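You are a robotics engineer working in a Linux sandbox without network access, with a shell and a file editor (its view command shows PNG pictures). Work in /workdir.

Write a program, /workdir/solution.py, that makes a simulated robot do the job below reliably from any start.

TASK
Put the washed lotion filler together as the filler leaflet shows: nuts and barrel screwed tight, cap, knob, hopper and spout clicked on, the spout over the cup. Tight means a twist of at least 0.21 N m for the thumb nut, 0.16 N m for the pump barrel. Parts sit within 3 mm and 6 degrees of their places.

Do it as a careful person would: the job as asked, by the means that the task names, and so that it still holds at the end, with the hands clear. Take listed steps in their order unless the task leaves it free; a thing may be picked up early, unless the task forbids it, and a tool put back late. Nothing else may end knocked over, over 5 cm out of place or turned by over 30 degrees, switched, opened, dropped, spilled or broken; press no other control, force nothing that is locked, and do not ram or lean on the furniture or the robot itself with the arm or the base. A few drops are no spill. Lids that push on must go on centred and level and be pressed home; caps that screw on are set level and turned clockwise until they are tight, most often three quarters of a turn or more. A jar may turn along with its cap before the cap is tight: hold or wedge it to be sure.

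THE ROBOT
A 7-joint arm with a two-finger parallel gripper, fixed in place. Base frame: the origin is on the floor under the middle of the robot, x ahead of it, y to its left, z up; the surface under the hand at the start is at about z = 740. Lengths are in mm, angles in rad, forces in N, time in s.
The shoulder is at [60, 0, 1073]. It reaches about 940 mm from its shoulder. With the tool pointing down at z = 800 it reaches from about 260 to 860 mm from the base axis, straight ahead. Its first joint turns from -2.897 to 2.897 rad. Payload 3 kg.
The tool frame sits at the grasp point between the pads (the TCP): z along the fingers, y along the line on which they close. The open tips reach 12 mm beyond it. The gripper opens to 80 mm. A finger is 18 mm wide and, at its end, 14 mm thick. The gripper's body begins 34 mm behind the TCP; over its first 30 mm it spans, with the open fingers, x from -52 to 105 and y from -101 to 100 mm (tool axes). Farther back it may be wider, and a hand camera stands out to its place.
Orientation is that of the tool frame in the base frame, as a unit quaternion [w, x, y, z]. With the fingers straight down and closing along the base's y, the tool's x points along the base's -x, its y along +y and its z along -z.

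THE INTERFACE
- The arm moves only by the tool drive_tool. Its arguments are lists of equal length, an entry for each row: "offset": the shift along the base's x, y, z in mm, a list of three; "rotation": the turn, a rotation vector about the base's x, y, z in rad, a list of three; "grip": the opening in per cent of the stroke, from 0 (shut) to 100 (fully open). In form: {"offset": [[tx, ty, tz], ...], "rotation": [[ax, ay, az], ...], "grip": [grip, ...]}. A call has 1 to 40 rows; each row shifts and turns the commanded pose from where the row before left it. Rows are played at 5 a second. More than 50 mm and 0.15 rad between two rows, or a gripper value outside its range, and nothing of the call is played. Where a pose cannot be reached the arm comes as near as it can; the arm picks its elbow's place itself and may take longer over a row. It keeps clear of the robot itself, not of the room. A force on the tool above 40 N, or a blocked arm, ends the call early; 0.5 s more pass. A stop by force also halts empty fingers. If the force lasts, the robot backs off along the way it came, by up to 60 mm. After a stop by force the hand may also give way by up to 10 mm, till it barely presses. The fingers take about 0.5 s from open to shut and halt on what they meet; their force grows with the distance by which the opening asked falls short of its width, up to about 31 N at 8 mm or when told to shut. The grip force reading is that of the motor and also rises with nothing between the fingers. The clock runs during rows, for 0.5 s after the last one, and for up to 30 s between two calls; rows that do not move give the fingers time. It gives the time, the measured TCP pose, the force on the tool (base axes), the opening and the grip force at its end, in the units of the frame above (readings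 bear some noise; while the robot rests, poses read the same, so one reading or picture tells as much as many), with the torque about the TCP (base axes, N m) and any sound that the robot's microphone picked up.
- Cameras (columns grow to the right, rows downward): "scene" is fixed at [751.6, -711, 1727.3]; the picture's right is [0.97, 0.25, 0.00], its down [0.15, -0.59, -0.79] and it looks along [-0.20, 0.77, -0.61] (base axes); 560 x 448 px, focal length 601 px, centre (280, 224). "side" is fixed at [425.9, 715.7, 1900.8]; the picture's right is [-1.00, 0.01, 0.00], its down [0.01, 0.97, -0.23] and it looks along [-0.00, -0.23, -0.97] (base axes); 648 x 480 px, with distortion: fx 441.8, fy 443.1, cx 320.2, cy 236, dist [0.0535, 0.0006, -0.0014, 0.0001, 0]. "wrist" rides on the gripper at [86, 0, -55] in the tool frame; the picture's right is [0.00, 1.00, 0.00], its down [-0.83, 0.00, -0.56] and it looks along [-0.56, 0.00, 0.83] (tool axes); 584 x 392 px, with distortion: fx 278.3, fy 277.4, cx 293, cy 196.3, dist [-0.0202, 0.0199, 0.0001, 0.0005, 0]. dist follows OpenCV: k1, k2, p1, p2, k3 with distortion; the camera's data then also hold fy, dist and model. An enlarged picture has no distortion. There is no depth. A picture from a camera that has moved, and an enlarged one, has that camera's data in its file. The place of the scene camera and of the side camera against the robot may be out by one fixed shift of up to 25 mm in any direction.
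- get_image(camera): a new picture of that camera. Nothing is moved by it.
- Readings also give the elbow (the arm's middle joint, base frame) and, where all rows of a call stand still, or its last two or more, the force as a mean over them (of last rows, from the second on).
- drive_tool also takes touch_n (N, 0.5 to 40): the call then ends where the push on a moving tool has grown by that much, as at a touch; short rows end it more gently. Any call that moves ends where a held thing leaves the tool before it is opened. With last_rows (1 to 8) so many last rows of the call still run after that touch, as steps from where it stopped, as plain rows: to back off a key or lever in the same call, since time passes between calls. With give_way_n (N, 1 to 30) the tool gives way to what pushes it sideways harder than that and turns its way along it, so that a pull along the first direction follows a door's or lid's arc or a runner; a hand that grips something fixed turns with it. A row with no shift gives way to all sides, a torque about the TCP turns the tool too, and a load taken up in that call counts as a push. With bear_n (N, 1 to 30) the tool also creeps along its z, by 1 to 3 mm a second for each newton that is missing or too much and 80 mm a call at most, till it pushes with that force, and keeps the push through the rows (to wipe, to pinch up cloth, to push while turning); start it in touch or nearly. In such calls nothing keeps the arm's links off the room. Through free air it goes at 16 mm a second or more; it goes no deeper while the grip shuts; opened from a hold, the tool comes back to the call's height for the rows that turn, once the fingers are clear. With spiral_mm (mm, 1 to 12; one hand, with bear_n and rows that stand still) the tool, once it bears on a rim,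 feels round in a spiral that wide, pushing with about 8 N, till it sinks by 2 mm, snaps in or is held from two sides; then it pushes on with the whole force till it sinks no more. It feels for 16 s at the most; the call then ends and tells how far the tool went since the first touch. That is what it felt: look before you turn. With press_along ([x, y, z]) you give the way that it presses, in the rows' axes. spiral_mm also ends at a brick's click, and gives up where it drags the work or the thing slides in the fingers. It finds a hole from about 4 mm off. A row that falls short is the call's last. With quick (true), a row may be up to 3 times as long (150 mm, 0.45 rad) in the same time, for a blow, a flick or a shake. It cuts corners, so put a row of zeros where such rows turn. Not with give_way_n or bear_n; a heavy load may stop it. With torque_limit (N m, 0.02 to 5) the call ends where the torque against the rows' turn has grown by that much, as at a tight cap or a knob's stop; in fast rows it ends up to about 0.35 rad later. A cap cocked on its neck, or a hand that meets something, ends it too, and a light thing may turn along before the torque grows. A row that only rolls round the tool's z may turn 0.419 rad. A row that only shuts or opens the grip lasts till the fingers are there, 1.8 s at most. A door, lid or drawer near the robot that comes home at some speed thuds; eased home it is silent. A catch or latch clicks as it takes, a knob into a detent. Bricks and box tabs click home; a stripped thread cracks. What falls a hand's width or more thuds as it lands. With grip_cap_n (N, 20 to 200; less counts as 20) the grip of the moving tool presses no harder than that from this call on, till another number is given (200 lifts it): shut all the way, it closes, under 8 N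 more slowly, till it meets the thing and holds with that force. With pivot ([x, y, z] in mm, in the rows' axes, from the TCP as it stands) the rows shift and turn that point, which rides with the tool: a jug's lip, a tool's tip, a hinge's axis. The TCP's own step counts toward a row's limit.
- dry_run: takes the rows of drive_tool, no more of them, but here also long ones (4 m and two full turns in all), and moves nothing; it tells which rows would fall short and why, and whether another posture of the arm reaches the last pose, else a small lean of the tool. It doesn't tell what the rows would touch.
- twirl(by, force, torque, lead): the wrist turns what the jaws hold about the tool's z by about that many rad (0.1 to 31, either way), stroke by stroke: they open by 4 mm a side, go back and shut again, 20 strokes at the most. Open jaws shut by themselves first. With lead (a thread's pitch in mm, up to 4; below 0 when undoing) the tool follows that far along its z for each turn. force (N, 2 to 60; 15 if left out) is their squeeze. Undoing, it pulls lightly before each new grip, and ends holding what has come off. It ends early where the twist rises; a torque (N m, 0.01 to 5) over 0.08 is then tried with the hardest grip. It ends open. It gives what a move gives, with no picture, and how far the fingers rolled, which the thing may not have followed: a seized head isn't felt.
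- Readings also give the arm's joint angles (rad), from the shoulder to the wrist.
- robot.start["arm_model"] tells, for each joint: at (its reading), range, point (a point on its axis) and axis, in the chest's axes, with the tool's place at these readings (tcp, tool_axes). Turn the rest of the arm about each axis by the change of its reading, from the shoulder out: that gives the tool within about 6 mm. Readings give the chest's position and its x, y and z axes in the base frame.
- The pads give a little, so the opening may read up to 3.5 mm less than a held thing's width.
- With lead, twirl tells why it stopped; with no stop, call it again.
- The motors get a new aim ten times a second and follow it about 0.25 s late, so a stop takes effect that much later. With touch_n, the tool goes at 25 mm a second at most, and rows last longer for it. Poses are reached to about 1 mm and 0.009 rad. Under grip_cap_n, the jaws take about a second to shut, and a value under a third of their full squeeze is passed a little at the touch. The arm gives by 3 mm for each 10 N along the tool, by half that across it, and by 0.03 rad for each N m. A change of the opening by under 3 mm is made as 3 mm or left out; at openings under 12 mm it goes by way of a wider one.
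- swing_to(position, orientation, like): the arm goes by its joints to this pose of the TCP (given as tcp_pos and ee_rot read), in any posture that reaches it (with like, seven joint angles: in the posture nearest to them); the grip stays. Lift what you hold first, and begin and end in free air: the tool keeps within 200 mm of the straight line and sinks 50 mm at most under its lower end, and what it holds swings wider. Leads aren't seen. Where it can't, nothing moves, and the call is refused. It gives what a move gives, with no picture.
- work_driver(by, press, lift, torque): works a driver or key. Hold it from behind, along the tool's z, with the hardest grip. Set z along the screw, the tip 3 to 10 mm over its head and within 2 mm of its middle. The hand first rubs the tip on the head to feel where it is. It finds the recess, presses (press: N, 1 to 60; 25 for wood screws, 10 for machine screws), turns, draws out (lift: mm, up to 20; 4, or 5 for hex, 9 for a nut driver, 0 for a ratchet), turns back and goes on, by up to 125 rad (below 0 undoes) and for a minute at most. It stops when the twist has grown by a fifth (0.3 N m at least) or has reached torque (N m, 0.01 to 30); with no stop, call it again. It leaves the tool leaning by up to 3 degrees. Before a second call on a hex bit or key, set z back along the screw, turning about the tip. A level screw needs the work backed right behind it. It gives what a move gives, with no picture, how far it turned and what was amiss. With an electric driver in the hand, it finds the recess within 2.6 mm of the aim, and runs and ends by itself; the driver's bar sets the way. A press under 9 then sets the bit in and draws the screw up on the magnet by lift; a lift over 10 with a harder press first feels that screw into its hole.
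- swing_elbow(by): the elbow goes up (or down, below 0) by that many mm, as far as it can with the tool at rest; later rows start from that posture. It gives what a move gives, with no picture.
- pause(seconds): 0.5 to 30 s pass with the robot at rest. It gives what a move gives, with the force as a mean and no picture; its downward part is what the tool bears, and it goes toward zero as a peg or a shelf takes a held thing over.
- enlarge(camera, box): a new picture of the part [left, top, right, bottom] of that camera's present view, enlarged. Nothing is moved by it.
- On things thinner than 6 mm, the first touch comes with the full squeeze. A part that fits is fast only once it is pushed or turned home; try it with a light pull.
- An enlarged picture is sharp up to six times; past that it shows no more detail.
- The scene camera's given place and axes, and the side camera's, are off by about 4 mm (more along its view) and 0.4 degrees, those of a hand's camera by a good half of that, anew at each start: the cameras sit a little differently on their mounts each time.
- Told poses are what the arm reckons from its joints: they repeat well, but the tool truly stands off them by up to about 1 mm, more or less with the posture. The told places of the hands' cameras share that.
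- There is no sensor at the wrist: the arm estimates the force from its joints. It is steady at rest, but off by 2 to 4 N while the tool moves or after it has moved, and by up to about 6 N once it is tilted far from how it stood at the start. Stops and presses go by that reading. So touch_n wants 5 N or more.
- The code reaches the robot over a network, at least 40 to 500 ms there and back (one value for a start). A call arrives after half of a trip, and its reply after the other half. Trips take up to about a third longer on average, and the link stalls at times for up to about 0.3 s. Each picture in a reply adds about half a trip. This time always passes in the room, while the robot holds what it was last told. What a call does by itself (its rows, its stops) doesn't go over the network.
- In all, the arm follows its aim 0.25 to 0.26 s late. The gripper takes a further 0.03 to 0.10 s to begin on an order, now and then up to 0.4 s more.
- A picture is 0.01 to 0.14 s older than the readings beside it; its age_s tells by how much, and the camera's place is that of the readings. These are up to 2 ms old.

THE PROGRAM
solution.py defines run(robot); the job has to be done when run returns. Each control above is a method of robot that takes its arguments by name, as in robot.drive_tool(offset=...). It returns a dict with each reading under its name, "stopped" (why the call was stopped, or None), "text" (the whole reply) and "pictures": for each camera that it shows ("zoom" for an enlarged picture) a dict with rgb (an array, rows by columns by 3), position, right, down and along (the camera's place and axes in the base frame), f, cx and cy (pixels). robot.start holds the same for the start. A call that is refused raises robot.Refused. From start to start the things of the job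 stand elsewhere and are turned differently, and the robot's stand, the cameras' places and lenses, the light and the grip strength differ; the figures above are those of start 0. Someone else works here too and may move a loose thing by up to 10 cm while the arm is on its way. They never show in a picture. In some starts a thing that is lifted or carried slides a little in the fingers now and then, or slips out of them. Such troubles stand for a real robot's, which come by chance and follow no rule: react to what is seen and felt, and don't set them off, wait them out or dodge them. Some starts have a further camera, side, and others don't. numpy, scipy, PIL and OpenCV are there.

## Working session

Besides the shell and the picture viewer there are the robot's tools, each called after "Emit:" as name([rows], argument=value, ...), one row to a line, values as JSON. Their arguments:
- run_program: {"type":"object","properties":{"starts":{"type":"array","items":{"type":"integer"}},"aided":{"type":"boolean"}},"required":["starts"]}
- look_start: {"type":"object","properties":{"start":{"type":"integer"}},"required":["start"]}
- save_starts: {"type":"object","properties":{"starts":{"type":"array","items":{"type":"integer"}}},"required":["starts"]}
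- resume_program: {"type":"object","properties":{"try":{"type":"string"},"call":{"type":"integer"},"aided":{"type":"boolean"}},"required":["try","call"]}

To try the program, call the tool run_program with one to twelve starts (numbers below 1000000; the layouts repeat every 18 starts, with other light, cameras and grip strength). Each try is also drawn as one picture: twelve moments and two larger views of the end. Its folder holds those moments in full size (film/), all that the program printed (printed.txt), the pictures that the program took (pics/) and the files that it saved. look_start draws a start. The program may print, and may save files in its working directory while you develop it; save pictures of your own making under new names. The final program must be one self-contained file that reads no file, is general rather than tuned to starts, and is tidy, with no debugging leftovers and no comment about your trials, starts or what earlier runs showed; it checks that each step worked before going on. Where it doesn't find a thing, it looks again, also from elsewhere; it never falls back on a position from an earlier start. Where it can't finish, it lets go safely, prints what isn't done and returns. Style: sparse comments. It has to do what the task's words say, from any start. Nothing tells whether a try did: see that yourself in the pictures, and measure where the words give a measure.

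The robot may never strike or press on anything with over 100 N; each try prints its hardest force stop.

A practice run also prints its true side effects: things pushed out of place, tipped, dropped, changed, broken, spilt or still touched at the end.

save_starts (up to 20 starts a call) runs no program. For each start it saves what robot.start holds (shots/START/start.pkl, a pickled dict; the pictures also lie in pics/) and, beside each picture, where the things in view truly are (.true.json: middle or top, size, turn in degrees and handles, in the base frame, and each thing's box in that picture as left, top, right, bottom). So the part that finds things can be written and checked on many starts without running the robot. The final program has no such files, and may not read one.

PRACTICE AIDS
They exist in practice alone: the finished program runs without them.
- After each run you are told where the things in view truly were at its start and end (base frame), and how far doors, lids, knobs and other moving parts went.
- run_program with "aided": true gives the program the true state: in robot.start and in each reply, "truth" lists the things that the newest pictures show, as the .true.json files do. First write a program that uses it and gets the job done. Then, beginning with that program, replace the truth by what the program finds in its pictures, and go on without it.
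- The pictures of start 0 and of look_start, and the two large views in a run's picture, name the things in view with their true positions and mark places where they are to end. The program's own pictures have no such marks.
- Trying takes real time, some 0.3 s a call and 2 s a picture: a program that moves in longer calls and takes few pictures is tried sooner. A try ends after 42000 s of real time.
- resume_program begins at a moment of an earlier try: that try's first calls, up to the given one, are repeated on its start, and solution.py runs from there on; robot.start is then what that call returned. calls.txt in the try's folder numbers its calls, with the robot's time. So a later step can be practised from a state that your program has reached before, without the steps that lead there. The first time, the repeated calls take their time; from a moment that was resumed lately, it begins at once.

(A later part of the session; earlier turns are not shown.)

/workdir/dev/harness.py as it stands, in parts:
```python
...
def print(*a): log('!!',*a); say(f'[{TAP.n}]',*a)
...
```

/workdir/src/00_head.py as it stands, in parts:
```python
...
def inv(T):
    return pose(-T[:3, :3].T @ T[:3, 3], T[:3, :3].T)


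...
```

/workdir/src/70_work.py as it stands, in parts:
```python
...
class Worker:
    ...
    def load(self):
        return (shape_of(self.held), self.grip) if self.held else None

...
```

```bash
cd /workdir && cat src/40_arm.py && cat runs/071_start246/printed.txt && ls runs/071_start246 runs/071_start246/film && wc -l runs/071_start246/calls.txt && head -5 runs/071_start246/calls.txt | cut -c1-300
```

```text
# ---------------------------------------------------------------- the arm

FLIP = np.diag([-1.0, 1.0, -1.0])
# With the wrist nearer to the shoulder than this, the elbow may be at its stop.
FOLDED = 222.0


def camera_pose(picture):
    axes = np.array([picture["right"], picture["down"], picture["along"]], float).T
    return pose(picture["position"], Rotation.from_matrix(axes).as_matrix())


class Chain:
    """The arm's kinematics, for many poses at once."""

    def __init__(self, start):
        model = start["arm_model"]
        chest = pose(start["chest position"], np.array(start["chest axes"], float).T)
        self.at, self.range = np.array(model["at"]), np.array(model["range"])
        self.point = apply(chest, model["point"])
        self.axis = unit(model["axis"]) @ chest[:3, :3].T
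        self.tool = chest @ pose(model["tcp"], Rotation.from_matrix(np.array(model["tool_axes"]).T).as_matrix())

    def forward(self, q):
        """Tool poses, and a point and the direction of each joint's axis."""
        R, p = np.tile(np.eye(3), (len(q), 1, 1)), np.zeros((len(q), 3))
        points, axes = [], []
        for k in range(7):
            points.append(R @ self.point[k] + p)
            axes.append(R @ self.axis[k])
            R = R @ rot((q[:, k:k + 1] - self.at[k]) * self.axis[k])
            p = points[-1] - R @ self.point[k]
        T = np.tile(np.eye(4), (len(q), 1, 1))
        T[:, :3, :3], T[:, :3, 3] = R, p
        return T @ self.tool, np.stack(points, 1), np.stack(axes, 1)

    def azimuth(self, T):
        return np.arctan2(T[..., 1, 3] - self.point[0, 1], T[..., 0, 3] - self.point[0, 0])

    def span(self, tools):
        """From the shoulder to where the wrist meets the tool's axis."""
        return tools[..., :3, 3] - 207 * tools[..., :3, 2] - self.point[0]

    def stretch(self, tools):
        """How far the wrist is from the shoulder, at the least."""
        axis, span = tools[..., :3, 2], self.span(tools)
        return np.hypot(np.sum(span * axis, axis=-1), np.linalg.norm(np.cross(span, axis), axis=-1) - 88)

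    def confine(self, tools, nearest, farthest):
        """Shift the tool poses level until the arm's stretch lies between these bounds."""
        for _ in range(4):
            tools[:, :2, 3] -= unit(tools[:, :2, 3]) * np.maximum(self.stretch(tools) - farthest, 0)[:, None]
            tools[:, :2, 3] += unit(self.span(tools)[:, :2]) * np.maximum(nearest - self.stretch(tools), 0)[:, None]
        return tools

    def solve(self, goals):
        """Joint angles with the elbow up, and how far each posture is from its limits (< 0: no reach)."""
        azimuth = self.azimuth(goals)
        middle = self.range[6].mean()
        q = np.tile([0, 0.5, 0, 1.8, 0, 0.85, 0], (len(goals), 1))
        q[:, 0] = azimuth
        q[:, 6] = middle + wrap(azimuth - np.arctan2(-goals[:, 0, 1], goals[:, 1, 1]) - middle)
        low, high = self.range.T + [[0, 0, 0, 0.4, 0, 0, -1], [0, 0, 0, 0, 0, 0, 1]]
        for step in range(30):
            T, points, axes = self.forward(q)
            miss = np.c_[(goals[:, :3, 3] - T[:, :3, 3]) / 400, rotvec(goals[:, :3, :3] @ T[:, :3, :3].swapaxes(1, 2))]
            J = np.concatenate([np.cross(axes, T[:, None, :3, 3] - points) / 400, axes], 2).swapaxes(1, 2)
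            back = J.swapaxes(1, 2) @ np.linalg.inv(J @ J.swapaxes(1, 2) + (3e-3 if step < 20 else 2e-4) * np.eye(6))
            wish = np.zeros_like(q)
            if step < 20:
                wish[:, 2], wish[:, 4] = -0.3 * q[:, 2], -0.06 * q[:, 4]
            dq = wish + (back @ (miss - (J @ wish[..., None])[..., 0])[..., None])[..., 0]
            dq /= np.maximum(np.abs(dq).max(axis=1, keepdims=True) / 0.3, 1)
            q = np.clip(q + dq, low, high)
        room = np.minimum(q - self.range[:, 0], self.range[:, 1] - q)
        room[:, 3] = np.minimum(room[:, 3], q[:, 3] - 0.62)
        return q, np.where(np.linalg.norm(miss, axis=1) < 0.006, room.min(axis=1), -1.0)

    def links(self, q):
        """The wrist and forearm as capsules: two ends and a radius."""
        _, points, axes = self.forward(q)
        wrist, side, fore = points[:, 5], axes[:, 5], axes[:, 4]
        neck = points[:, 6] + axes[:, 6] * np.sum((wrist - points[:, 6]) * axes[:, 6], axis=1, keepdims=True)
        return [(wrist - 8 * side, wrist + 80 * side, 57), (wrist, neck, 54), (wrist, wrist - 384 * fore, 60),
                (wrist + 80 * side, wrist + 45 * side - 200 * fore, 50)]

    def angles(self, T, q):
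        """Yaw, pitch and roll of the tool, the yaw unwound as the wrist joint is."""
        a = Rotation.from_matrix(T[:3, :3] @ FLIP).as_euler("ZYX")
        near = self.azimuth(T) - q[6]
        a[0] = near + wrap(a[0] - near)
        return a


class Arm:
    def __init__(self, robot):
        self.robot, self.reading = robot, robot.start
        self.chain = Chain(robot.start)
        picture = robot.start["pictures"]["wrist"]
        self.told = inv(pose(robot.start["tcp_pos"], self.chain.tool[:3, :3])) @ camera_pose(picture)
        self.mount = self.told.copy()
        self.lens = View(picture, None, self.mount, 0.0)
        self.asked = min(float(self.reading["opening"]), 80.0)
        self.bias = np.zeros(3)
        self.aim = self.tool
        self.snaps = self.pops = 0

    @property
    def tool(self):
        w, x, y, z = self.reading["ee_rot"]
        return pose(self.bias + self.reading["tcp_pos"], Rotation.from_quat([x, y, z, w]).as_matrix())

    @property
    def joints(self):
        return np.array(self.reading["joint angles"], float)

    @property
    def opening(self):
        return float(self.reading["opening"])

    @property
    def force(self):
        return np.array(self.reading.get("mean force", self.reading["ft_force"]), float)

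    @property
    def clicks(self):
        """How many parts were heard to snap on and not to pop off again."""
        return self.snaps - self.pops

    @property
    def astray(self):
        """How far the wrist and the forearm are from where the usual posture has them."""
        links = self.chain.links(np.array([self.joints, self.chain.solve(self.tool[None])[0][0]]))
        return max(np.linalg.norm(ends[0] - ends[1]) for ends in links[3][:2])

    def call(self, name, **arguments):
        try:
            self.reading = getattr(self.robot, name)(**arguments)
        except self.robot.Refused as why:
            raise Failed(f"the robot refused {name}: {why}")
        heard = str(self.reading.get("heard"))
        self.snaps, self.pops = self.snaps + heard.count("snap"), self.pops + heard.count("pop")
        if name != "drive_tool":
            self.aim = self.tool
        return self.reading["stopped"] or ("out of reach" if "out of reach" in self.reading["text"] else None)

    def rows(self, shifts, turns=None, rest=0, **options):
        """Play rows of shifts and turns, then rest rows; tells why it stopped early, if it did."""
        shifts = np.reshape(np.asarray(shifts, float), (-1, 3))
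        turns = np.zeros_like(shifts) if turns is None else np.asarray(turns, float)
        padded = [np.vstack([part, np.zeros((rest, 3))]) for part in (shifts, turns)]
        for k in range(0, len(padded[0]), 40):
            offset, rotation = (part[k:k + 40].tolist() for part in padded)
            stopped = self.call("drive_tool", offset=offset, rotation=rotation, grip=[self.asked / 0.8] * len(offset), **options)
            if stopped:
                break
        self.reckon(shifts, turns, stopped)
        return stopped

    def reckon(self, shifts, turns, stopped):
        """Keep track of the commanded pose, from which the tool strays by its dead band and its give."""
        tool = self.tool
        if not stopped:
            for shift, turn in zip(shifts, turns):
                self.aim = shifted(turned(self.aim, turn), shift)
        elif "measured one" in stopped or "reach" in stopped or np.abs(turns).sum() > 1e-6 or not shifts.any():
            self.aim = tool
        else:
            way = unit(shifts.sum(axis=0))
            self.aim = shifted(self.aim, way * ((tool[:3, 3] - self.aim[:3, 3]) @ way))
        log('   lag', self.miss(self.aim)[0], self.miss(self.aim)[1] * 1000, 'after', shifts[-1:], turns[-1:] * 1000) if LAG else 0  #dev

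    def follow(self, path, speed=200.0, rest=1, **options):
        """Move through tool poses, starting and ending gently."""
        poses = np.array([self.aim] + list(path))
        turn = rotvec(poses[1:, :3, :3] @ poses[:-1, :3, :3].swapaxes(1, 2))
        shift = np.diff(poses[:, :3, 3], axis=0)
        cost = np.maximum(np.linalg.norm(shift, axis=1) / (speed / 5), np.linalg.norm(turn, axis=1) / 0.13) + 1e-6
        total = np.r_[0, np.cumsum(cost)]
        pace = np.ones(int(np.ceil(total[-1])) + 1 if total[-1] > 0.3 else 1)
        pace[[0, -1]] = 0.5
        marks = np.r_[0, np.cumsum(pace)] / pace.sum() * total[-1]
        k = np.clip(np.searchsorted(total, marks) - 1, 0, len(cost) - 1)
        share = ((marks - total[k]) / cost[k])[:, None]
        places, axes = poses[k, :3, 3] + share * shift[k], rot(share * turn[k]) @ poses[k, :3, :3]
        return self.rows(np.diff(places, axis=0), rotvec(axes[1:] @ axes[:-1].swapaxes(1, 2)), rest, **options)

    def miss(self, goal):
        tool = self.tool
        return goal[:3, 3] - tool[:3, 3], rotvec(goal[:3, :3] @ tool[:3, :3].T)

    def trim(self, goal, way=-EZ, idle=EZ):
        """Arrive along way and about the axis idle, so that the dead band leaves little error across them."""
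        for _ in range(3):
            near = shifted(turned(goal, idle * 0.027), -way * 4)
            shift, turn = near[:3, 3] - self.aim[:3, 3], rotvec(near[:3, :3] @ self.aim[:3, :3].T)
            n = int(max(np.linalg.norm(shift) / 15, np.linalg.norm(turn) / 0.08)) + 1
            self.rows([shift / n] * n + [way * 2] * 2, [turn / n] * n + [idle * -0.0135] * 2, rest=1)
            shift, turn = self.miss(goal)
            shift, turn = shift - way * (shift @ way), turn - idle * (turn @ idle)
            log('  trim', shift, turn * 1000)  #dev
            if np.linalg.norm(shift) < 0.55 and np.linalg.norm(turn) < 0.005:
                break
            self.aim = shifted(turned(self.aim, -0.5 * turn), -0.5 * shift)

    def lower(self, distance, touch, way=-EZ, step=5.0):
        """Go straight on; tells whether something was touched."""
        n = int(np.ceil(distance / step))
        return n > 0 and bool(self.rows([way * distance / n] * n, touch_n=touch))

    def unload(self):
        """Take the commanded pose back to the tool, so that it presses on nothing."""
        self.rows([-self.miss(self.aim)[0] / 2] * 2, rest=2)

    def grip(self, width):
        self.asked = float(np.clip(width, 0, 80))
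        self.rows([], rest=4)

    def preview(self, tool):
        """The geometry of the view that the wrist camera would have at a tool pose."""
        view = copy.copy(self.lens)
        view.tool, view.mount, view.opening = tool, self.mount, self.opening
        return view

    def picture(self, points=None, box=None):
        """An enlarged wrist picture that holds the given points. Its camera data also true up the tool's place."""
        if box is None:
            frame = self.lens.size
            pixels = np.clip(self.preview(self.tool).project(points), 0, frame)
            low, high = pixels.min(axis=0), pixels.max(axis=0)
            size = frame * np.clip(((high - low + 12) / frame).max(), 0.17, 1.0)
            low = np.clip((low + high - size) / 2, 0, frame - size)
            box = np.r_[low, low + size]
        picture = self.robot.enlarge(camera="wrist", box=[int(b) for b in box])["pictures"]["zoom"]
        view = View(picture, camera_pose(picture) @ inv(self.told), self.mount, self.opening)
        keep_view(view, picture)  #dev
        drift = view.tool[:3, 3] - self.tool[:3, 3]
        self.bias, self.aim = self.bias + drift, shifted(self.aim, drift)
        return view
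cap: the fingers met something beside the cap
cup: the cup slipped out of the fingers
runs/071_start246:
calls.txt
film
film.png
pics
printed.txt
solution.py

runs/071_start246/film:
00_0s.png
01_73s.png
02_128s.png
03_198s.png
04_311s.png
05_502s.png
06_698s.png
07_926s.png
08_1146s.png
09_1420s.png
10_1759s.png
11_2131s.png
838 runs/071_start246/calls.txt
1 4.3 s drive_tool
2 5.9 s drive_tool
3 6.2 s enlarge
4 8.2 s drive_tool
5 8.5 s enlarge
```

```bash
cd /workdir && cat runs/071_start255/printed.txt && ls runs/071_start255 runs/071_start255/film && wc -l runs/071_start255/calls.txt && ls runs/071_start255/pics | wc -l; cat dev/build.py
```

```text
nut 2: the base is not where it was
nut 2: the base is not where it was
nut 2: the base is not where it was
nut 2: the base is not where it was
nut 2: the base is not where it was
nut 2: the base is not where it was
nut 2: the base is not where it was
nut 2: the base is not where it was
nut 2: the base is not where it was
nut 2: the base is not where it was
Stopped: gave up on the nut 2. Not done: nut 2, nut 1, barrel, piston, cap, collar, knob, cup, spout, hopper, lid.
runs/071_start255:
calls.txt
film
film.png
pics
printed.txt
solution.py

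runs/071_start255/film:
00_0s.png
01_84s.png
02_128s.png
03_202s.png
04_282s.png
05_440s.png
06_613s.png
07_890s.png
08_1043s.png
09_1285s.png
10_1505s.png
11_1792s.png
875 runs/071_start255/calls.txt
548
"""python3 dev/build.py final | devfile [run=FOLDER step=NAME once=1 stop=NAME]"""
import sys,glob,pickle,base64,zlib,os,re
os.chdir('/workdir')
opt=dict(a.split('=',1) for a in sys.argv[2:])
src=[open(f).read() for f in sorted(glob.glob('src/*.py'))]
text='\n\n'.join(s.rstrip('\n')+'\n' for s in src)
if sys.argv[1]=='final':
    text=''.join(l for l in text.splitlines(True) if not l.rstrip().endswith('#dev'))
else:
    state=None
    if 'run' in opt:
        state=pickle.load(open(f'runs/{opt["run"]}/marks.pkl','rb'))[opt['step']]
        print('resume try',opt['run'],'call',pickle.loads(zlib.decompress(state))['call'])
    text+='\n\nSTATE=%r\n'%(base64.b64encode(state) if state else None)
    text+=open('dev/harness.py').read()+f'\nONCE={int(opt.get("once",0))}; STOP={opt.get("stop")!r}; LATE={int(opt.get("late",0))}\n'+open(f'dev/{sys.argv[1]}.py').read()
open('solution.py','w').write(text)
compile(text,'solution.py','exec'); print(len(text.splitlines()),'lines')
```

View /workdir/runs/071_start246/film.png

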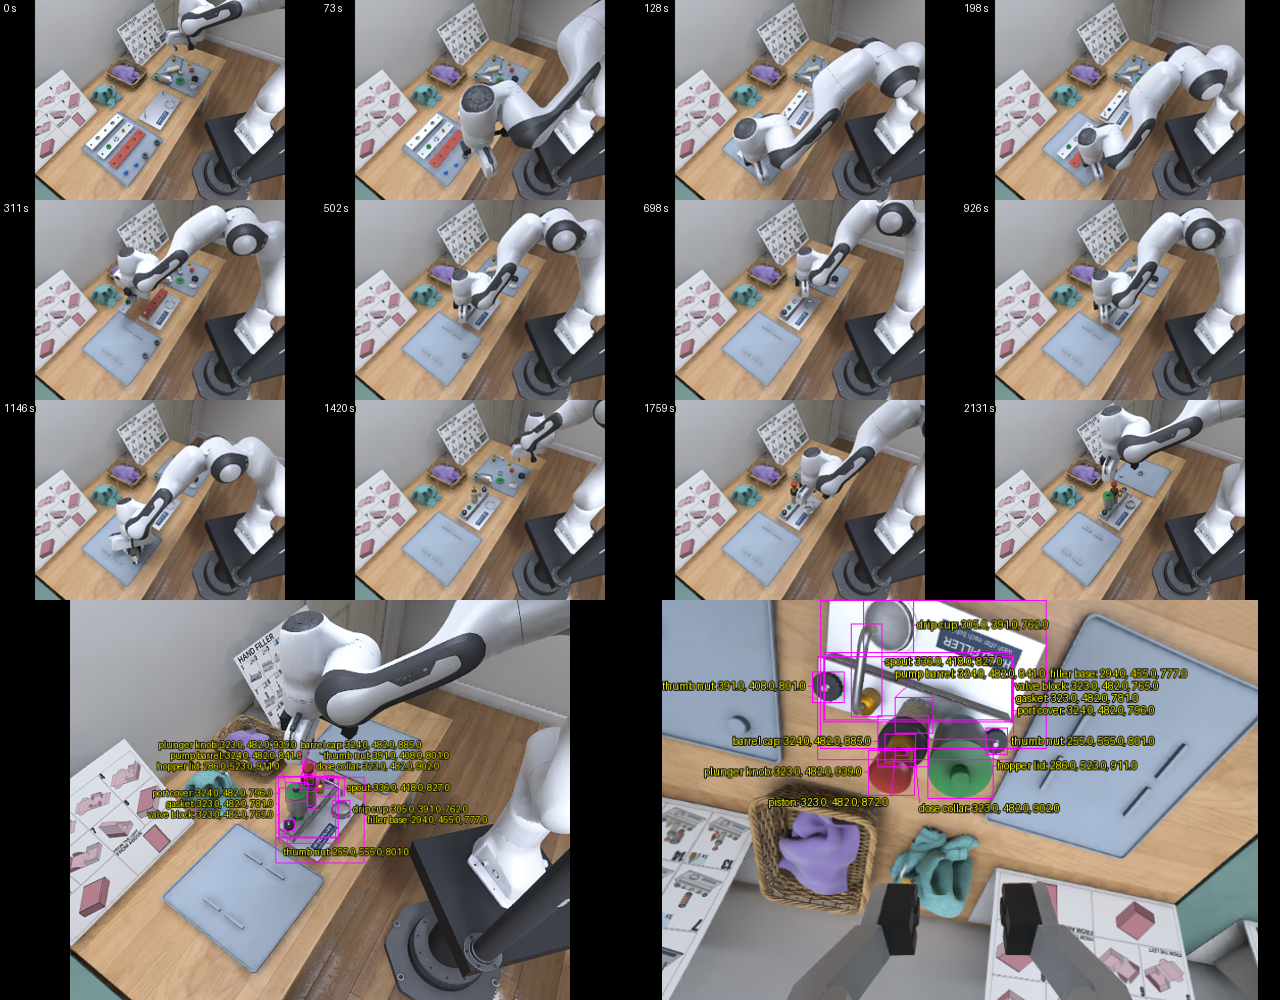

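```bash
cd /workdir && cat dev/harness.py dev/job.py; ls runs/071_start246/pics | head; grep -v -E "drive_tool$|enlarge$" runs/071_start246/calls.txt | head -80
```

```text
import pickle,base64,zlib,sys,time,json,io,traceback
np.set_printoptions(precision=2,suppress=True,linewidth=200)
STATE=pickle.loads(zlib.decompress(base64.b64decode(STATE))) if STATE else None
NAMES={'filler base':'base','valve block':'block','check valve':'valve','port cover':'cover','thumb nut':'nut','pump barrel':'barrel','barrel cap':'cap','dose collar':'collar','plunger knob':'knob','drip cup':'cup','hopper lid':'lid'}
class Tap:
    def __init__(self,robot):
        self.r=robot; self.n=STATE['call'] if STATE else 0; self.Refused=robot.Refused; self.start=dict(robot.start); self.clock=0; self.truth=robot.start.get('truth')
        if STATE:
            for k,v in STATE['start'].items(): self.start[k]=v
    def __getattr__(self,name):
        def f(**k):
            self.n+=1
            out=getattr(self.r,name)(**k)
            self.clock=out.get('clock',self.clock)
            if 'joint angles' in out: JOINTS.append((self.n,name,out['joint angles']))
            if out.get('truth'): self.truth=out['truth']
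            st=out.get('stopped') or ''
            if st and 'as much as was asked' not in st or 'heard' in out or name=='drive_tool' and set(out)-set(SKIP)-PLAIN or 'bear_n' in k:
                log('   >',name,{a:b for a,b in k.items() if a not in('offset','rotation','grip')},'|',' '.join(l for l in out['text'].split('\n') if l.split(':')[0] not in SKIP)[:420])
            return out
        return f
SKIP=('clock','tcp_pos','ee_rot','joint angles','elbow','chest position','chest axes','grasp_force','truth',"joints allow a turn about the tool's z of",'stops so far','ft_torque')
PLAIN={'stopped','text','ft_force','mean force','ft_torque','opening','pictures'}
LAG=False; VERBOSE=False; ONCE=False; TAP=None; MARKS={}; JOINTS=[]; FITS=[]; LOG=open('log.txt','w'); say=print
def log(*a): say(f'[{TAP.n} {TAP.clock:.0f}s]',*a,file=LOG,flush=True)
def print(*a): log('!!',*a); say(f'[{TAP.n}]',*a)
def show(T):
    return f'{T[:3,3]} z{T[:3,2]*100} yaw{np.degrees(bearing(T[:3,0])):.1f}'
def record(tag,name,T,views):
    FITS.append((tag,name,T.copy(),[(v.call,v.tool,v.mount.copy(),v.opening) for v in views]))
def mark(w,step):
    s=TAP.start; lens=s['pictures']['wrist']
    keep={k:s[k] for k in('arm_model','chest position','chest axes','tcp_pos')}
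    keep['pictures']={'wrist':{**lens,'rgb':np.zeros(lens['rgb'].shape,np.uint8)}}
    plain=lambda o:{k:v for k,v in vars(o).items() if k not in('arm','scene','chain','robot','reading','planner','lens','hold','grasp','origin')}
    MARKS[step]=zlib.compress(pickle.dumps(dict(call=TAP.n,step=step,start=keep,worker=plain(w),scene=plain(w.scene),arm=plain(w.arm),joints=w.arm.joints,tool=w.arm.tool)))
    log('== mark',step,f'cpu {time.process_time():.0f}'); dump()
def dump():
    pickle.dump(JOINTS,open('joints.pkl','wb'))
    pickle.dump(MARKS,open('marks.pkl','wb')); pickle.dump(FITS,open('fits.pkl','wb'))
def restore(w,robot):
    for k in('worker','scene','arm'): vars(w if k=='worker' else getattr(w,k)).update(STATE[k])
    w.arm.reading=robot.start
    if 'built' in STATE['worker']: w.scene.built=STATE['worker']['built']
    if 'tcp_pos' not in robot.start: w.arm.rows([],rest=1)
def tell(*names):
    for t in TAP.truth or []:
        n=NAMES.get(t['name'],t['name'])
        if n in names: log('   truth',n,t['centre'],t['foot_top_z'],'yaw',t['yaw'],'tilt',t['tilt'],{k:v for k,v in t.items() if k not in('name','centre','size','yaw','tilt','foot_top_z','box')} or '')
def keep_view(view,picture):
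    view.call=TAP.n
    pickle.dump(dict(f=picture['f'],cx=picture['cx'],cy=picture['cy'],png=cv2.imencode('.jpg',view.rgb,[cv2.IMWRITE_JPEG_QUALITY,97,cv2.IMWRITE_JPEG_SAMPLING_FACTOR,cv2.IMWRITE_JPEG_SAMPLING_FACTOR_444])[1],tool=view.tool,mount=view.mount.copy(),opening=view.opening),open(f'v{TAP.n:04d}.pkl','wb'))
_init,_ready,_carry=Job.__init__,Job.get_ready,Job.carry_out
LABELS=[s.name+('b' if any(t.name==s.name for t in STEPS[:k]) else '') for k,s in enumerate(STEPS)]
def ready(self):
    if STATE:
        restore(self,TAP.r)
        if isinstance(self.scene.built,list): self.scene.built={s.name:(s.seat.target,s.seat.local) for s in STEPS if s.name in self.scene.built}
        if LATE:
            n=STEPS[LABELS.index(STATE['step'])].name; self.arm.aim=self.arm.tool; self.arm.asked=self.arm.opening; T=self.scene.places.pop(n); self.scene.last[n]=pose(self.arm.tool[:3,3],T[:3,:3])
    else: _ready(self)
def carry(self,step):
    k=STEPS.index(step)
    if STATE and k<LABELS.index(STATE['step']): return
    mark(self,LABELS[k])
    if LABELS[k]==STOP: raise Failed('dev stop')
    _carry(self,step)
Job.get_ready,Job.carry_out=ready,carry
_run=run
def run(robot):
    global TAP
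    TAP=Tap(robot)
    try: _run(TAP)
    except Exception: log(traceback.format_exc()); raise
    finally: dump(); say('end',TAP.n,'calls',round(TAP.clock),'s, cpu',round(time.process_time()))
000_scene.json
000_scene.png
000_side.json
000_side.png
000_wrist.json
000_wrist.png
004_zoom.json
004_zoom.png
006_zoom.json
006_zoom.png
33 74.3 s swing_to
175 349.6 s swing_to
204 408.9 s twirl
206 420.3 s twirl
208 432.1 s twirl
210 443.5 s twirl
212 454.9 s twirl
214 466.7 s twirl
216 478.1 s twirl
218 489.9 s twirl
220 501.6 s twirl
225 515.4 s swing_to
257 581.3 s twirl
259 593.0 s twirl
261 604.8 s twirl
263 616.2 s twirl
265 628.0 s twirl
267 639.4 s twirl
269 651.5 s twirl
271 663.2 s twirl
273 674.9 s twirl
275 686.7 s twirl
277 698.4 s twirl
279 710.1 s twirl
281 721.9 s twirl
283 733.9 s twirl
285 745.7 s twirl
287 757.7 s twirl
289 769.7 s twirl
291 781.2 s twirl
293 793.1 s twirl
295 804.5 s twirl
297 816.3 s twirl
299 828.6 s twirl
301 858.0 s twirl
303 872.3 s twirl
316 902.1 s twirl
318 913.9 s twirl
320 925.6 s twirl
322 937.5 s twirl
324 949.3 s twirl
326 961.0 s twirl
328 972.9 s twirl
330 984.6 s twirl
332 996.4 s twirl
334 1008.7 s twirl
336 1020.5 s twirl
338 1032.2 s twirl
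340 1050.3 s twirl
348 1068.8 s swing_to
374 1128.4 s swing_to
406 1195.5 s twirl
408 1207.4 s twirl
410 1219.4 s twirl
412 1231.2 s twirl
414 1242.6 s twirl
416 1254.3 s twirl
418 1273.3 s twirl
426 1292.1 s swing_to
467 1370.3 s swing_to
506 1462.2 s swing_to
554 1557.4 s swing_to
638 1708.7 s swing_to
795 2053.3 s swing_to
838 2131.1 s swing_to
```

```bash
cd /workdir && cat > dev/track.py <<'EOF'
import sys,json,glob,re,numpy as np
from scipy.spatial.transform import Rotation
np.set_printoptions(precision=0,suppress=True,linewidth=200)
run=sys.argv[1]; a,b=int(sys.argv[2]),int(sys.argv[3])
def cam(j):
    T=np.eye(4); T[:3,:3]=Rotation.from_matrix(np.array([j['right'],j['down'],j['along']],float).T).as_matrix(); T[:3,3]=j['position']; return T
told=np.eye(4); told[:3,:3]=Rotation.from_matrix(np.array([[0,1,0],[-.83,0,-.56],[-.56,0,.83]]).T).as_matrix(); told[:3,3]=[86,0,-55]
calls=[l.split() for l in open(f'runs/{run}/calls.txt')]
pics=sorted(glob.glob(f'runs/{run}/pics/*_zoom.json'),key=lambda f:int(f.split('/')[-1].split('_')[0]))
t0=0; line=''; k=0
for c in calls:
    n,t,name=int(c[0]),float(c[1]),c[3]
    if name=='enlarge':
        f=pics[k]; k+=1
        T=cam(json.load(open(f)))@np.linalg.inv(told)
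        if a<=n<=b: print(line,f'| {n} {t:.0f}s pic{f.split("/")[-1][:-10]}',T[:3,3],(T[:3,2]*100))
        line=''
    else: line+=f'{name[0] if name!="drive_tool" else ""}{t-t0:.1f} '
    t0=t
EOF
python3 dev/track.py 071_start246 33 430
```

```text
25.8 s1.8 4.0 3.8  | 36 82s pic045 [204. 777. 842.] [  -0.   -0. -100.]
3.3  | 38 86s pic048 [207. 778. 801.] [  -0.   -0. -100.]
1.9 2.0 1.8 2.2  | 43 94s pic054 [207. 777. 801.] [  -1.    1. -100.]
5.0  | 45 100s pic057 [430. 485. 857.] [  -0.    0. -100.]
2.4  | 47 102s pic059 [322. 373. 857.] [  -0.   -0. -100.]
2.3  | 49 105s pic062 [321. 483. 857.] [  -0.   -0. -100.]
1.9 1.5 1.7 3.4 2.3 1.6 1.6 2.6  | 58 122s pic073 [322. 484. 847.] [   1.    0. -100.]
2.5 3.8 3.4  | 62 132s pic078 [-33. 697. 852.] [   0.    1. -100.]
3.2  | 64 135s pic081 [-31. 700. 810.] [   0.    1. -100.]
1.9 1.6 2.0 1.8 2.2  | 70 145s pic088 [-31. 700. 811.] [   0.    1. -100.]
2.2 3.6 3.0  | 74 154s pic093 [316. 541. 831.] [  -0.    1. -100.]
1.6 2.0 1.8  | 78 160s pic098 [213. 540. 860.] [  -0.    1. -100.]
1.3 1.8 3.0  | 82 166s pic102 [284. 523. 829.] [  -0.    1. -100.]
1.8 1.6 2.0 1.6 1.9 2.6  | 89 178s pic111 [284. 522. 868.] [  -0.    1. -100.]
2.4 3.2 3.4  | 93 187s pic115 [ -8. 644. 852.] [   0.   -0. -100.]
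3.2  | 95 191s pic118 [ -7. 647. 811.] [   0.   -0. -100.]
1.9 1.6 1.6 2.0 1.8 2.2  | 102 202s pic126 [ -5. 647. 812.] [   0.    0. -100.]
2.2 3.8 3.0  | 106 212s pic131 [362. 484. 830.] [   1.    0. -100.]
2.2  | 108 214s pic133 [313. 394. 830.] [   1.    0. -100.]
1.7 1.8 2.8  | 112 221s pic137 [363. 445. 831.] [   1.    0. -100.]
1.8 1.6 1.6 1.8 1.6 1.8 2.6  | 120 234s pic146 [362. 445. 869.] [   1.    0. -100.]
1.9 3.6 4.0  | 124 244s pic151 [ 88. 671. 836.] [  -0.    0. -100.]
3.2  | 126 247s pic153 [ 91. 673. 795.] [  -0.    0. -100.]
2.0 2.0 1.8 2.2  | 131 255s pic159 [ 91. 673. 797.] [  -0.    1. -100.]
2.9 3.8  | 134 262s pic162 [433. 484. 876.] [   0.    0. -100.]
2.4  | 136 265s pic165 [324. 373. 875.] [  -0.    0. -100.]
2.3  | 138 268s pic167 [323. 483. 846.] [  -0.    0. -100.]
1.8 2.2 1.6 1.9 2.6  | 144 278s pic174 [323. 483. 870.] [   0.   -0. -100.]
1.8 3.2 3.4  | 148 287s pic178 [149. 724. 853.] [  -0.    1. -100.]
3.3  | 150 290s pic180 [150. 725. 812.] [  -0.    1. -100.]
2.0 1.7 1.6 2.0 1.8 2.2  | 157 302s pic188 [149. 725. 812.] [  -0.    0. -100.]
2.7 3.4  | 160 308s pic191 [395. 484. 862.] [   0.   -0. -100.]
2.4  | 162 311s pic194 [321. 593. 891.] [   0.   -0. -100.]
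2.3  | 164 314s pic196 [322. 483. 861.] [   0.   -0. -100.]
1.9 1.6 3.7 1.7 15.9 1.6 1.9 2.6  | 173 345s pic206 [322. 483. 881.] [  -0.    0. -100.]
3.6 s1.3 4.4 4.2  | 178 358s pic212 [ 98. 503. 833.] [-21.  26. -94.]
3.1  | 180 362s pic214 [ 93. 514. 796.] [-23.  22. -95.]
1.9 2.1 1.8 2.2  | 185 370s pic219 [ 85. 522. 798.] [-24.  22. -94.]
2.1 2.8  | 188 375s pic222 [261. 590. 853.] [  8.  31. -95.]
2.0  | 190 378s pic225 [182. 570. 882.] [  8.  31. -95.]
2.1  | 192 380s pic227 [255. 555. 852.] [  8.  31. -95.]
1.9 1.6 1.6 1.6 1.6 1.8 2.7  | 200 393s pic235 [248. 532. 888.] [  8.  31. -95.]
4.5 1.6 2.0 t7.8 4.0 t7.4 4.0 t7.8 4.0 t7.4 4.0 t7.4 4.0 t7.8 4.0 t7.4 4.0 t7.8 4.0 t7.7 4.0 2.6  | 223 508s pic263 [254. 553. 886.] [  -0.    1. -100.]
4.6 s2.3 3.7 4.0  | 228 523s pic268 [ 28. 595. 835.] [   0.    0. -100.]
3.3  | 230 527s pic270 [ 32. 596. 794.] [   0.    0. -100.]
1.9 2.0 1.8 2.2  | 235 535s pic276 [ 32. 597. 794.] [   0.    0. -100.]
2.8 3.5 1.4  | 239 543s pic280 [361. 478. 850.] [   0.    0. -100.]
2.1  | 241 546s pic282 [460. 453. 851.] [   0.    0. -100.]
3.5  | 243 549s pic284 [391. 410. 850.] [  -0.   -0. -100.]
1.8 1.6 1.4 1.7 1.6 1.9 2.6  | 251 562s pic293 [390. 410. 890.] [   0.    0. -100.]
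4.5 1.6 1.6 1.6 2.1 t7.7 4.0 t7.7 4.0 t7.8 4.0 t7.4 4.0 t7.8 4.0 t7.4 4.0 t8.1 4.0 t7.7 4.0 t7.7 4.0 t7.8 4.0 t7.7 4.0 t7.7 4.1 t7.7 4.0 t8.0 4.1 t7.7 4.0 t8.0 4.0 t8.0 4.0 t7.5 4.0 t7.9 4.0 t7.4 4.0 t7.8 4.0 t8.3 4.0 t25.4 2.6 t11.7 1.2 1.9 1.7 1.8 2.6  | 309 882s pic359 [391. 407. 881.] [  -0.   -0. -100.]
1.9 2.6 3.2 1.6 1.6 2.0 t7.4 4.0 t7.8 4.0 t7.7 4.0 t7.9 4.0 t7.8 4.0 t7.7 4.0 t7.9 4.0 t7.7 4.0 t7.8 4.0 t8.3 4.0 t7.8 4.0 t7.7 4.0 t14.1 1.6 1.8 3.6 1.8 2.6  | 346 1062s pic399 [256. 554. 882.] [  -0.   -0. -100.]
4.6 s2.2 4.6 4.0  | 351 1078s pic404 [589. 310. 836.] [  4. -27. -96.]
3.3  | 353 1081s pic406 [592. 297. 796.] [  4. -27. -96.]
2.0 1.6 2.0 1.8 2.2  | 359 1091s pic413 [594. 288. 798.] [  3. -27. -96.]
3.0 5.2 7.0  | 363 1107s pic417 [ 64. 637. 795.] [ 28.   0. -96.]
1.9 1.6 1.6 1.4 2.2 1.6 1.8 2.6 1.7 3.8 s1.5 4.1 4.2  | 377 1137s pic431 [ 99. 639. 829.] [-45.  -0. -89.]
3.2  | 379 1140s pic433 [ 81. 642. 792.] [-45.  -0. -89.]
1.9 1.6 2.0 1.8 2.2  | 385 1150s pic440 [ 65. 642. 798.] [-45.   0. -89.]
3.0 6.2 1.8  | 389 1162s pic444 [354. 469. 888.] [-85.  27. -46.]
1.4 1.8  | 392 1165s pic447 [417. 532. 917.] [-85.  27. -46.]
2.3  | 394 1168s pic449 [320. 482. 888.] [-85.  27. -46.]
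1.9 1.2 2.2 1.6 1.8 2.6  | 401 1179s pic456 [385. 462. 897.] [-85.  27. -46.]
1.5 3.0 1.6 2.0 t8.1 4.0 t7.9 4.0 t8.0 4.0 t7.8 4.0 t7.4 4.0 t7.7 4.1 t14.9 4.0 1.8 1.5 1.8 2.6  | 424 1285s pic481 [320. 482. 955.] [  -0.    0. -100.]
4.4 s2.4 4.3  | 428 1297s pic485 [555. 254. 949.] [   0.    0. -100.]
3.3  | 430 1300s pic487 [557. 252. 908.] [   1.    1. -100.]
```

```bash
cd /workdir && python3 - <<'EOF'
from PIL import Image
import glob
fs=sorted(glob.glob('runs/071_start246/film/*.png'))
ims=[Image.open(f) for f in fs]; print(ims[0].size)
W,H=ims[0].size
box=(int(W*0.38),int(H*0.38),int(W*0.62),int(H*0.70))
w,h=box[2]-box[0],box[3]-box[1]
s=3 if w<150 else 2
M=Image.new('RGB',(w*s*4,h*s*3))
for k,im in enumerate(ims): M.paste(im.crop(box).resize((w*s,h*s),Image.LANCZOS),(k%4*w*s,k//4*h*s))
M.save('pics/m246.png'); print(M.size)
EOF
```

```text
(640, 400)
(1224, 768)
```

View /workdir/pics/m246.png

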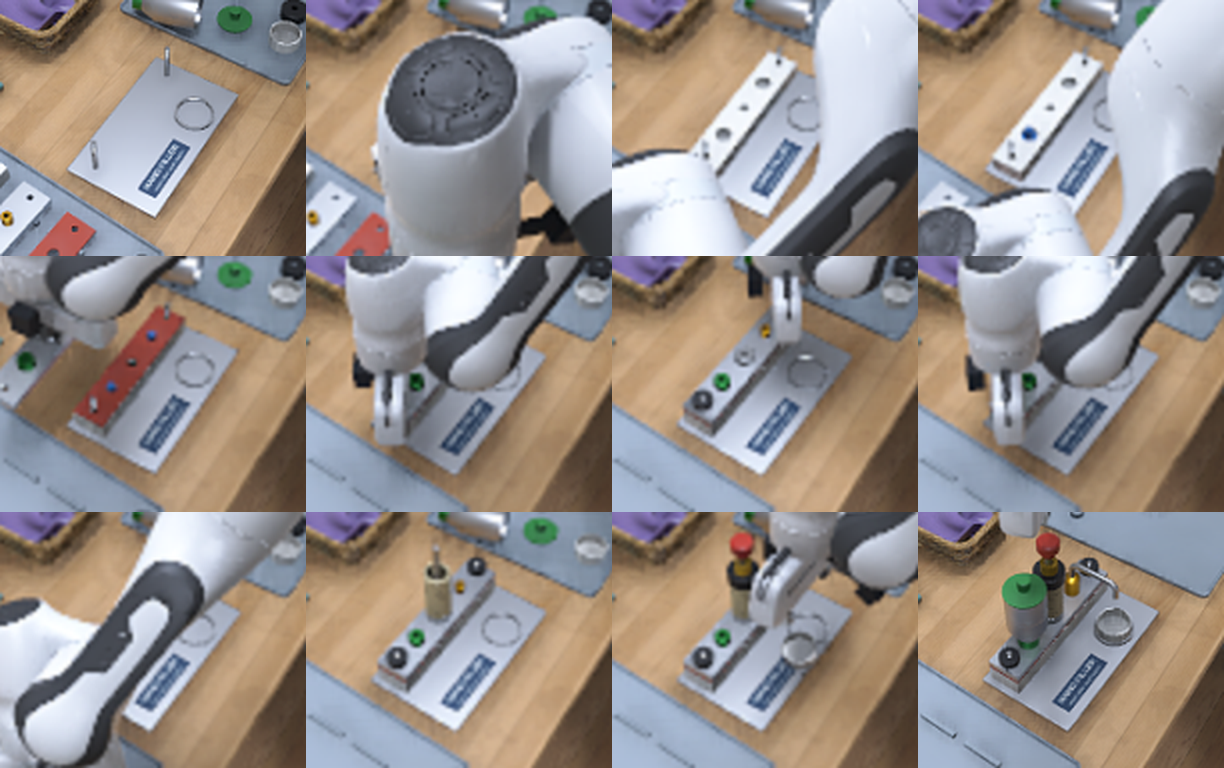

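```bash
cd /workdir && python3 dev/track.py 071_start246 430 840
```

```text
3.3  | 430 1300s pic487 [557. 252. 908.] [   1.    1. -100.]
1.9 1.6 1.6 2.1 1.7 2.3  | 437 1312s pic494 [556. 251. 908.] [   1.    1. -100.]
2.7 3.6  | 440 1318s pic497 [ 288.  502. 1037.] [  -0.    1. -100.]
2.2  | 442 1321s pic499 [ 337.  411. 1037.] [   0.    1. -100.]
2.2  | 444 1323s pic501 [ 323.  484. 1036.] [   0.    1. -100.]
1.9 1.6 1.6 4.3 2.3 1.6 1.6 2.6  | 453 1341s pic511 [ 323.  484. 1008.] [   0.    1. -100.]
4.5 4.0  | 456 1350s pic514 [477. 175. 837.] [   1.    1. -100.]
3.3  | 458 1353s pic516 [480. 174. 796.] [   1.    0. -100.]
1.9 1.6 1.6 1.9 1.6 2.4 1.6 2.8 s1.5 5.5  | 469 1376s pic527 [ 465. -467. 1100.] [-40. -39. -83.]
2.4  | 471 1379s pic529 [ 560. -349. 1101.] [-30. -48. -83.]
2.3  | 473 1381s pic531 [ 625. -211. 1101.] [-18. -53. -83.]
2.4  | 475 1384s pic533 [ 656.  -63. 1101.] [ -5. -56. -83.]
2.4  | 477 1387s pic535 [ 653.   89. 1100.] [  7. -56. -83.]
2.4  | 479 1390s pic537 [ 616.  236. 1100.] [ 20. -53. -83.]
2.3  | 481 1392s pic539 [ 546.  369. 1100.] [ 32. -47. -83.]
2.3  | 483 1395s pic541 [ 448.  485. 1101.] [ 41. -38. -83.]
2.4  | 485 1398s pic543 [ 325.  574. 1100.] [ 48. -28. -83.]
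2.4  | 487 1400s pic545 [ 185.  633. 1101.] [ 54. -16. -83.]
2.4  | 489 1403s pic547 [  36.  660. 1101.] [ 56.  -3. -83.]
2.3  | 491 1406s pic549 [-115.  650. 1101.] [ 55.   9. -83.]
14.3 4.2  | 494 1424s pic553 [493. 123. 835.] [   1.    0. -100.]
2.2  | 496 1427s pic555 [493. 122. 835.] [   0.    1. -100.]
4.0  | 498 1431s pic557 [492. 122. 835.] [  -0.    0. -100.]
13.2  | 500 1445s pic559 [484. 172. 836.] [   0.    0. -100.]
2.2  | 502 1447s pic561 [481. 172. 836.] [   0.    0. -100.]
4.0  | 504 1452s pic563 [481. 172. 837.] [  -0.    0. -100.]
9.3 s1.4 3.3 4.0  | 509 1470s pic568 [497. 120. 839.] [   1.    0. -100.]
3.2  | 511 1473s pic570 [497. 119. 796.] [   1.    0. -100.]
1.9 2.0 1.8 2.2  | 516 1482s pic575 [496. 119. 796.] [   1.    0. -100.]
4.5  | 518 1486s pic577 [355. 465. 975.] [  -0.    0. -100.]
2.2  | 520 1489s pic579 [262. 524. 975.] [  -0.    0. -100.]
2.0  | 522 1491s pic581 [322. 485. 976.] [   1.    0. -100.]
1.9 1.6 3.0 1.6 1.6 2.6  | 529 1504s pic589 [322. 486. 983.] [   0.    0. -100.]
2.6 3.4 1.6 2.0 1.4 1.4 1.4 1.4 1.4 1.5 1.4 1.7 1.6 2.4  | 544 1529s pic604 [322. 483. 971.] [   1.    0. -100.]
5.1 5.6  | 547 1540s pic607 [625. 163. 836.] [   0.   -0. -100.]
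1.4 6.8  | 550 1549s pic610 [624. 166. 842.] [  -1.    4. -100.]
1.5 1.5 3.8 s1.9 4.3 4.0  | 557 1566s pic617 [630. 148. 837.] [ -5.  19. -98.]
3.2  | 559 1570s pic619 [629. 155. 797.] [ -5.  19. -98.]
1.9 1.6 1.6 2.0 1.8 2.2  | 566 1581s pic627 [626. 163. 798.] [ -5.  19. -98.]
2.8 4.0  | 569 1588s pic630 [323. 485. 978.] [  6.  19. -98.]
2.2  | 571 1590s pic632 [ 218.  518. 1007.] [  6.  19. -98.]
2.2  | 573 1593s pic634 [322. 485. 977.] [  6.  18. -98.]
1.9 1.6 2.8 2.2 1.6 1.8 2.6  | 581 1608s pic642 [318. 471. 985.] [  6.  18. -98.]
4.6 3.8  | 584 1616s pic645 [557. 170. 841.] [   0.    0. -100.]
3.3  | 586 1620s pic647 [558. 168. 799.] [   0.    0. -100.]
1.9 2.0 1.8 2.2  | 591 1628s pic652 [560. 168. 798.] [   0.    0. -100.]
2.9 3.8  | 594 1635s pic655 [321. 483. 980.] [   0.    1. -100.]
2.2  | 596 1638s pic657 [429. 507. 979.] [   0.    1. -100.]
2.3  | 598 1640s pic659 [323. 483. 979.] [   0.    1. -100.]
1.8 1.4 1.8 1.4 1.4 1.4 1.4 1.5 1.3 1.5 1.4 1.6 1.6 1.8 2.6  | 614 1665s pic676 [ 322.  483. 1019.] [   0.    1. -100.]
4.0 3.8  | 617 1673s pic679 [422. 211. 841.] [   0.    0. -100.]
3.2  | 619 1676s pic681 [425. 209. 799.] [   0.    0. -100.]
2.0 2.0 1.8 2.2  | 624 1684s pic686 [424. 209. 800.] [   0.    0. -100.]
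2.2 2.5 1.8  | 628 1691s pic690 [333. 371. 826.] [  -0.    0. -100.]
1.6 2.0 2.8  | 632 1698s pic694 [241. 429. 826.] [  -0.    0. -100.]
2.3 1.4 1.6 1.2 2.5 s1.7 5.0  | 640 1714s pic702 [-115.  650. 1099.] [ 56.  10. -82.]
2.4  | 642 1717s pic704 [  37.  660. 1100.] [ 56.  -3. -83.]
2.4  | 644 1719s pic706 [ 186.  634. 1100.] [ 54. -16. -83.]
2.4  | 646 1722s pic708 [ 326.  575. 1100.] [ 49. -28. -83.]
2.4  | 648 1725s pic710 [ 448.  485. 1100.] [ 41. -38. -83.]
2.3  | 650 1727s pic712 [ 547.  371. 1100.] [ 32. -47. -83.]
2.5  | 652 1730s pic714 [ 617.  235. 1099.] [ 20. -52. -83.]
2.4  | 654 1733s pic716 [ 655.   88. 1100.] [  8. -56. -83.]
2.4  | 656 1736s pic718 [ 658.  -62. 1100.] [ -5. -56. -83.]
2.4  | 658 1738s pic720 [ 626. -211. 1100.] [-18. -53. -83.]
2.4  | 660 1741s pic722 [ 561. -348. 1099.] [-30. -48. -82.]
2.4  | 662 1744s pic724 [ 467. -467. 1099.] [-40. -40. -83.]
15.3 3.6  | 665 1763s pic728 [257. 415. 847.] [   0.    0. -100.]
1.5 2.6 2.2  | 669 1769s pic732 [257. 415. 846.] [  -0.    0. -100.]
2.1 3.8 6.0  | 673 1782s pic736 [257. 415. 846.] [  -0.   -0. -100.]
12.4 5.4 6.0  | 677 1806s pic740 [301. 392. 848.] [   0.    0. -100.]
1.5 2.6 2.0  | 681 1812s pic744 [301. 391. 848.] [  -0.    0. -100.]
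2.1 5.2 6.2  | 685 1826s pic748 [302. 390. 848.] [   0.    0. -100.]
13.4 5.2 5.2  | 689 1850s pic752 [248. 408. 853.] [ 15.  11. -98.]
3.4  | 691 1854s pic755 [255. 412. 811.] [ 14.  13. -98.]
2.2 1.6 2.0 1.8 2.2  | 697 1864s pic761 [260. 416. 812.] [ 13.  13. -98.]
3.5  | 699 1868s pic763 [302. 390. 832.] [ 17.   9. -98.]
2.2  | 701 1870s pic765 [353. 293. 831.] [ 17.   9. -98.]
2.9  | 703 1873s pic767 [305. 390. 802.] [ 17.   9. -98.]
1.9 1.6 1.6 1.2 1.8 1.6 1.8 2.6  | 712 1888s pic776 [292. 384. 848.] [ 17.  10. -98.]
2.7 4.2 6.4  | 716 1901s pic780 [726. 212. 817.] [-43.  60. -68.]
3.9  | 718 1906s pic782 [712. 235. 791.] [-43.  60. -68.]
2.5 1.7 2.0 1.8 2.2  | 724 1916s pic788 [697. 256. 802.] [-43.  59. -68.]
2.9 3.6 1.6  | 728 1924s pic792 [353. 401. 852.] [-43.  59. -68.]
1.4 2.0 2.0  | 732 1930s pic796 [416. 481. 853.] [-43.  59. -68.]
2.3 1.8 3.8  | 736 1938s pic800 [362. 438. 851.] [-43.  59. -68.]
2.6 1.6 1.6 1.4 1.8 1.4 1.4 1.4 1.4 1.4 1.4 1.5 1.6 1.6 1.8 2.6  | 753 1965s pic818 [395. 393. 865.] [-43.  59. -68.]
2.1 4.6 3.8  | 757 1976s pic822 [497. 315. 844.] [  4.  51. -86.]
3.2  | 759 1979s pic824 [503. 335. 809.] [  4.  51. -86.]
2.0 2.0 1.8 2.2  | 764 1988s pic829 [504. 352. 814.] [  4.  51. -86.]
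3.7 4.6 7.9  | 768 2004s pic833 [172. 530. 916.] [ 61. -65. -45.]
1.3 2.3 2.2  | 772 2010s pic837 [286. 636. 917.] [ 61. -65. -45.]
2.2 2.0 6.2  | 776 2021s pic841 [280. 526. 916.] [ 61. -65. -45.]
1.8 1.6 1.4 2.1 1.4 1.4 1.4 1.4 1.4 1.4 1.4 1.4 1.6 1.6 1.9 2.6  | 793 2047s pic858 [235. 575. 915.] [ 61. -65. -45.]
4.1 s2.2 4.5 3.6  | 798 2062s pic864 [484. 278. 849.] [   0.    0. -100.]
3.3  | 800 2065s pic866 [486. 275. 806.] [   0.    0. -100.]
1.9 1.6 1.6 2.0 1.8 2.3  | 807 2077s pic873 [486. 275. 806.] [   0.    0. -100.]
3.1 3.6 3.6  | 811 2087s pic877 [215. 543. 948.] [   0.   -0. -100.]
2.2  | 813 2090s pic879 [306. 591. 948.] [   0.    0. -100.]
1.7 1.8 3.6  | 817 2097s pic883 [285. 523. 950.] [   0.    0. -100.]
2.2 1.6 1.6 1.5 1.0 2.0 1.4 1.4 1.4 1.4 1.5 1.4 1.4 1.6 1.6 1.8 2.6  | 835 2125s pic901 [ 283.  525. 1002.] [   1.   -1. -100.]
```

```bash
cd /workdir && cat > solution.py <<'EOF'
def run(robot):
    print(robot.start["text"][:900])
    print(robot.pause(seconds=0.5)["text"][:900])
EOF
```

```text
(no output)
```

Emit:
resume_program(try="071_start246", call=169)

```text
start 246: the program ran to its end; ended at 340 s after 1 calls; force stops 1, the hardest at 146 N; side effects: fill cover is still touched; picture: runs/072_start246/film.png
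truly, at the start (base frame, mm): filler base middle [297.0, 454.0, 777.0], turned -44.0 degrees; valve block middle [210.0, 777.0, 759.0], turned -48.0 degrees; check valve middle [-28.0, 699.0, 759.0], turned -48.0 degrees; check valve middle [-3.0, 646.0, 759.0], turned 122.0 degrees; gasket middle [93.0, 673.0, 755.0], turned -48.0 degrees; port cover middle [152.0, 725.0, 766.0], turned -48.0 degrees; piston middle [556.0, 251.0, 812.0], turned -45.0 degrees; dose collar middle [628.0, 161.0, 753.0], turned 176.0 degrees; drip cup middle [425.0, 208.0, 756.0], turned 46.0 degrees; hopper lid middle [486.0, 275.0, 760.0], turned 50.0 degrees; thumb nut middle [31.0, 596.0, 753.0], turned 112.0 degrees; thumb nut middle [86.0, 522.0, 754.0], turned -152.0 degrees; pump barrel middle [592.0, 301.0, 764.0], turned -173.0 degrees; barrel cap middle [479.0, 173.0, 754.0], turned -45.0 degrees; plunger knob middle [559.0, 168.0, 758.0], turned 172.0 degrees; spout middle [671.0, 234.0, 778.0], turned -45.0 degrees
truly, at the end (base frame, mm): filler base middle [294.0, 455.0, 777.0], turned -47.0 degrees; valve block middle [323.0, 483.0, 765.0], turned -48.0 degrees; check valve middle [286.0, 524.0, 777.0], turned -77.0 degrees; check valve middle [361.0, 442.0, 777.0], turned 110.0 degrees; gasket middle [324.0, 483.0, 781.0], turned -47.0 degrees; port cover middle [324.0, 483.0, 796.0], turned -47.0 degrees; piston middle [556.0, 251.0, 812.0], turned -45.0 degrees; dose collar middle [628.0, 161.0, 753.0], turned 176.0 degrees; drip cup middle [425.0, 208.0, 756.0], turned 46.0 degrees; hopper lid middle [486.0, 275.0, 760.0], turned 50.0 degrees; thumb nut middle [31.0, 596.0, 753.0], turned 112.0 degrees; thumb nut middle [86.0, 522.0, 754.0], turned -152.0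 degrees; pump barrel middle [592.0, 301.0, 764.0], turned -173.0 degrees; barrel cap middle [479.0, 173.0, 754.0], turned -45.0 degrees; plunger knob middle [559.0, 168.0, 758.0], turned 172.0 degrees; spout middle [671.0, 234.0, 778.0], turned -45.0 degrees
clock: 338.3
tcp_pos: [323.6, 482.6, 805.2]
ee_rot: [0.0, 0.932, -0.362, -0.001]
ft_force: [-3.1, -3.7, -0.1]
mean force: [0.19, -0.23, 4.3]
ft_torque: [-0.12, 0.03, 0.07]
opening: 27.7
grasp_force: 29.3
joint angles: [0.883, 0.475, 0.173, 2.206, -0.169, 0.473, -1.213]
elbow: [187.1, 175.9, 1316.8]
joints allow a turn about the tool's z of: [4.014, -2.967]
the tool went since the first touch: [0.0, -0.8, -2.1]
chest position: [-0.2, -0.1, 1073.1]
chest axes: [[1.0, 0.0, 0.0001], [0.0, 1.0, 0.0001], [-0.0001, -0.0001, 1.0]]
stops so far: 1, the hardest at 146 N
stopped in row 3: the force on the tool passed its limit at 146 N (the readings are from after the stop); the commanded pose is now the measured one
clock: 339.6
tcp_pos: [323.2, 482.9, 805.2]
ee_rot: [-0.001, 0.932, -0.362, -0.002]
ft_force: [-1.5, -2.4, -1.5]
mean force: [-1.52, -2.53, -1.77]
ft_torque: [-0.07, 0.03, 0.01]
opening: 27.7
grasp_force: 28.9
joint angles: [0.881, 0.475, 0.175, 2.206, -0.169, 0.473, -1.213]
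elbow: [187.1, 175.9, 1316.8]
chest position: [-0.1, 0.0, 1073.1]
chest axes: [[1.0, 0.0, 0.0], [0.0, 1.0, 0.0], [0.0, 0.0, 1.0]]
stops so far: 1, the hardest at 146 N
```

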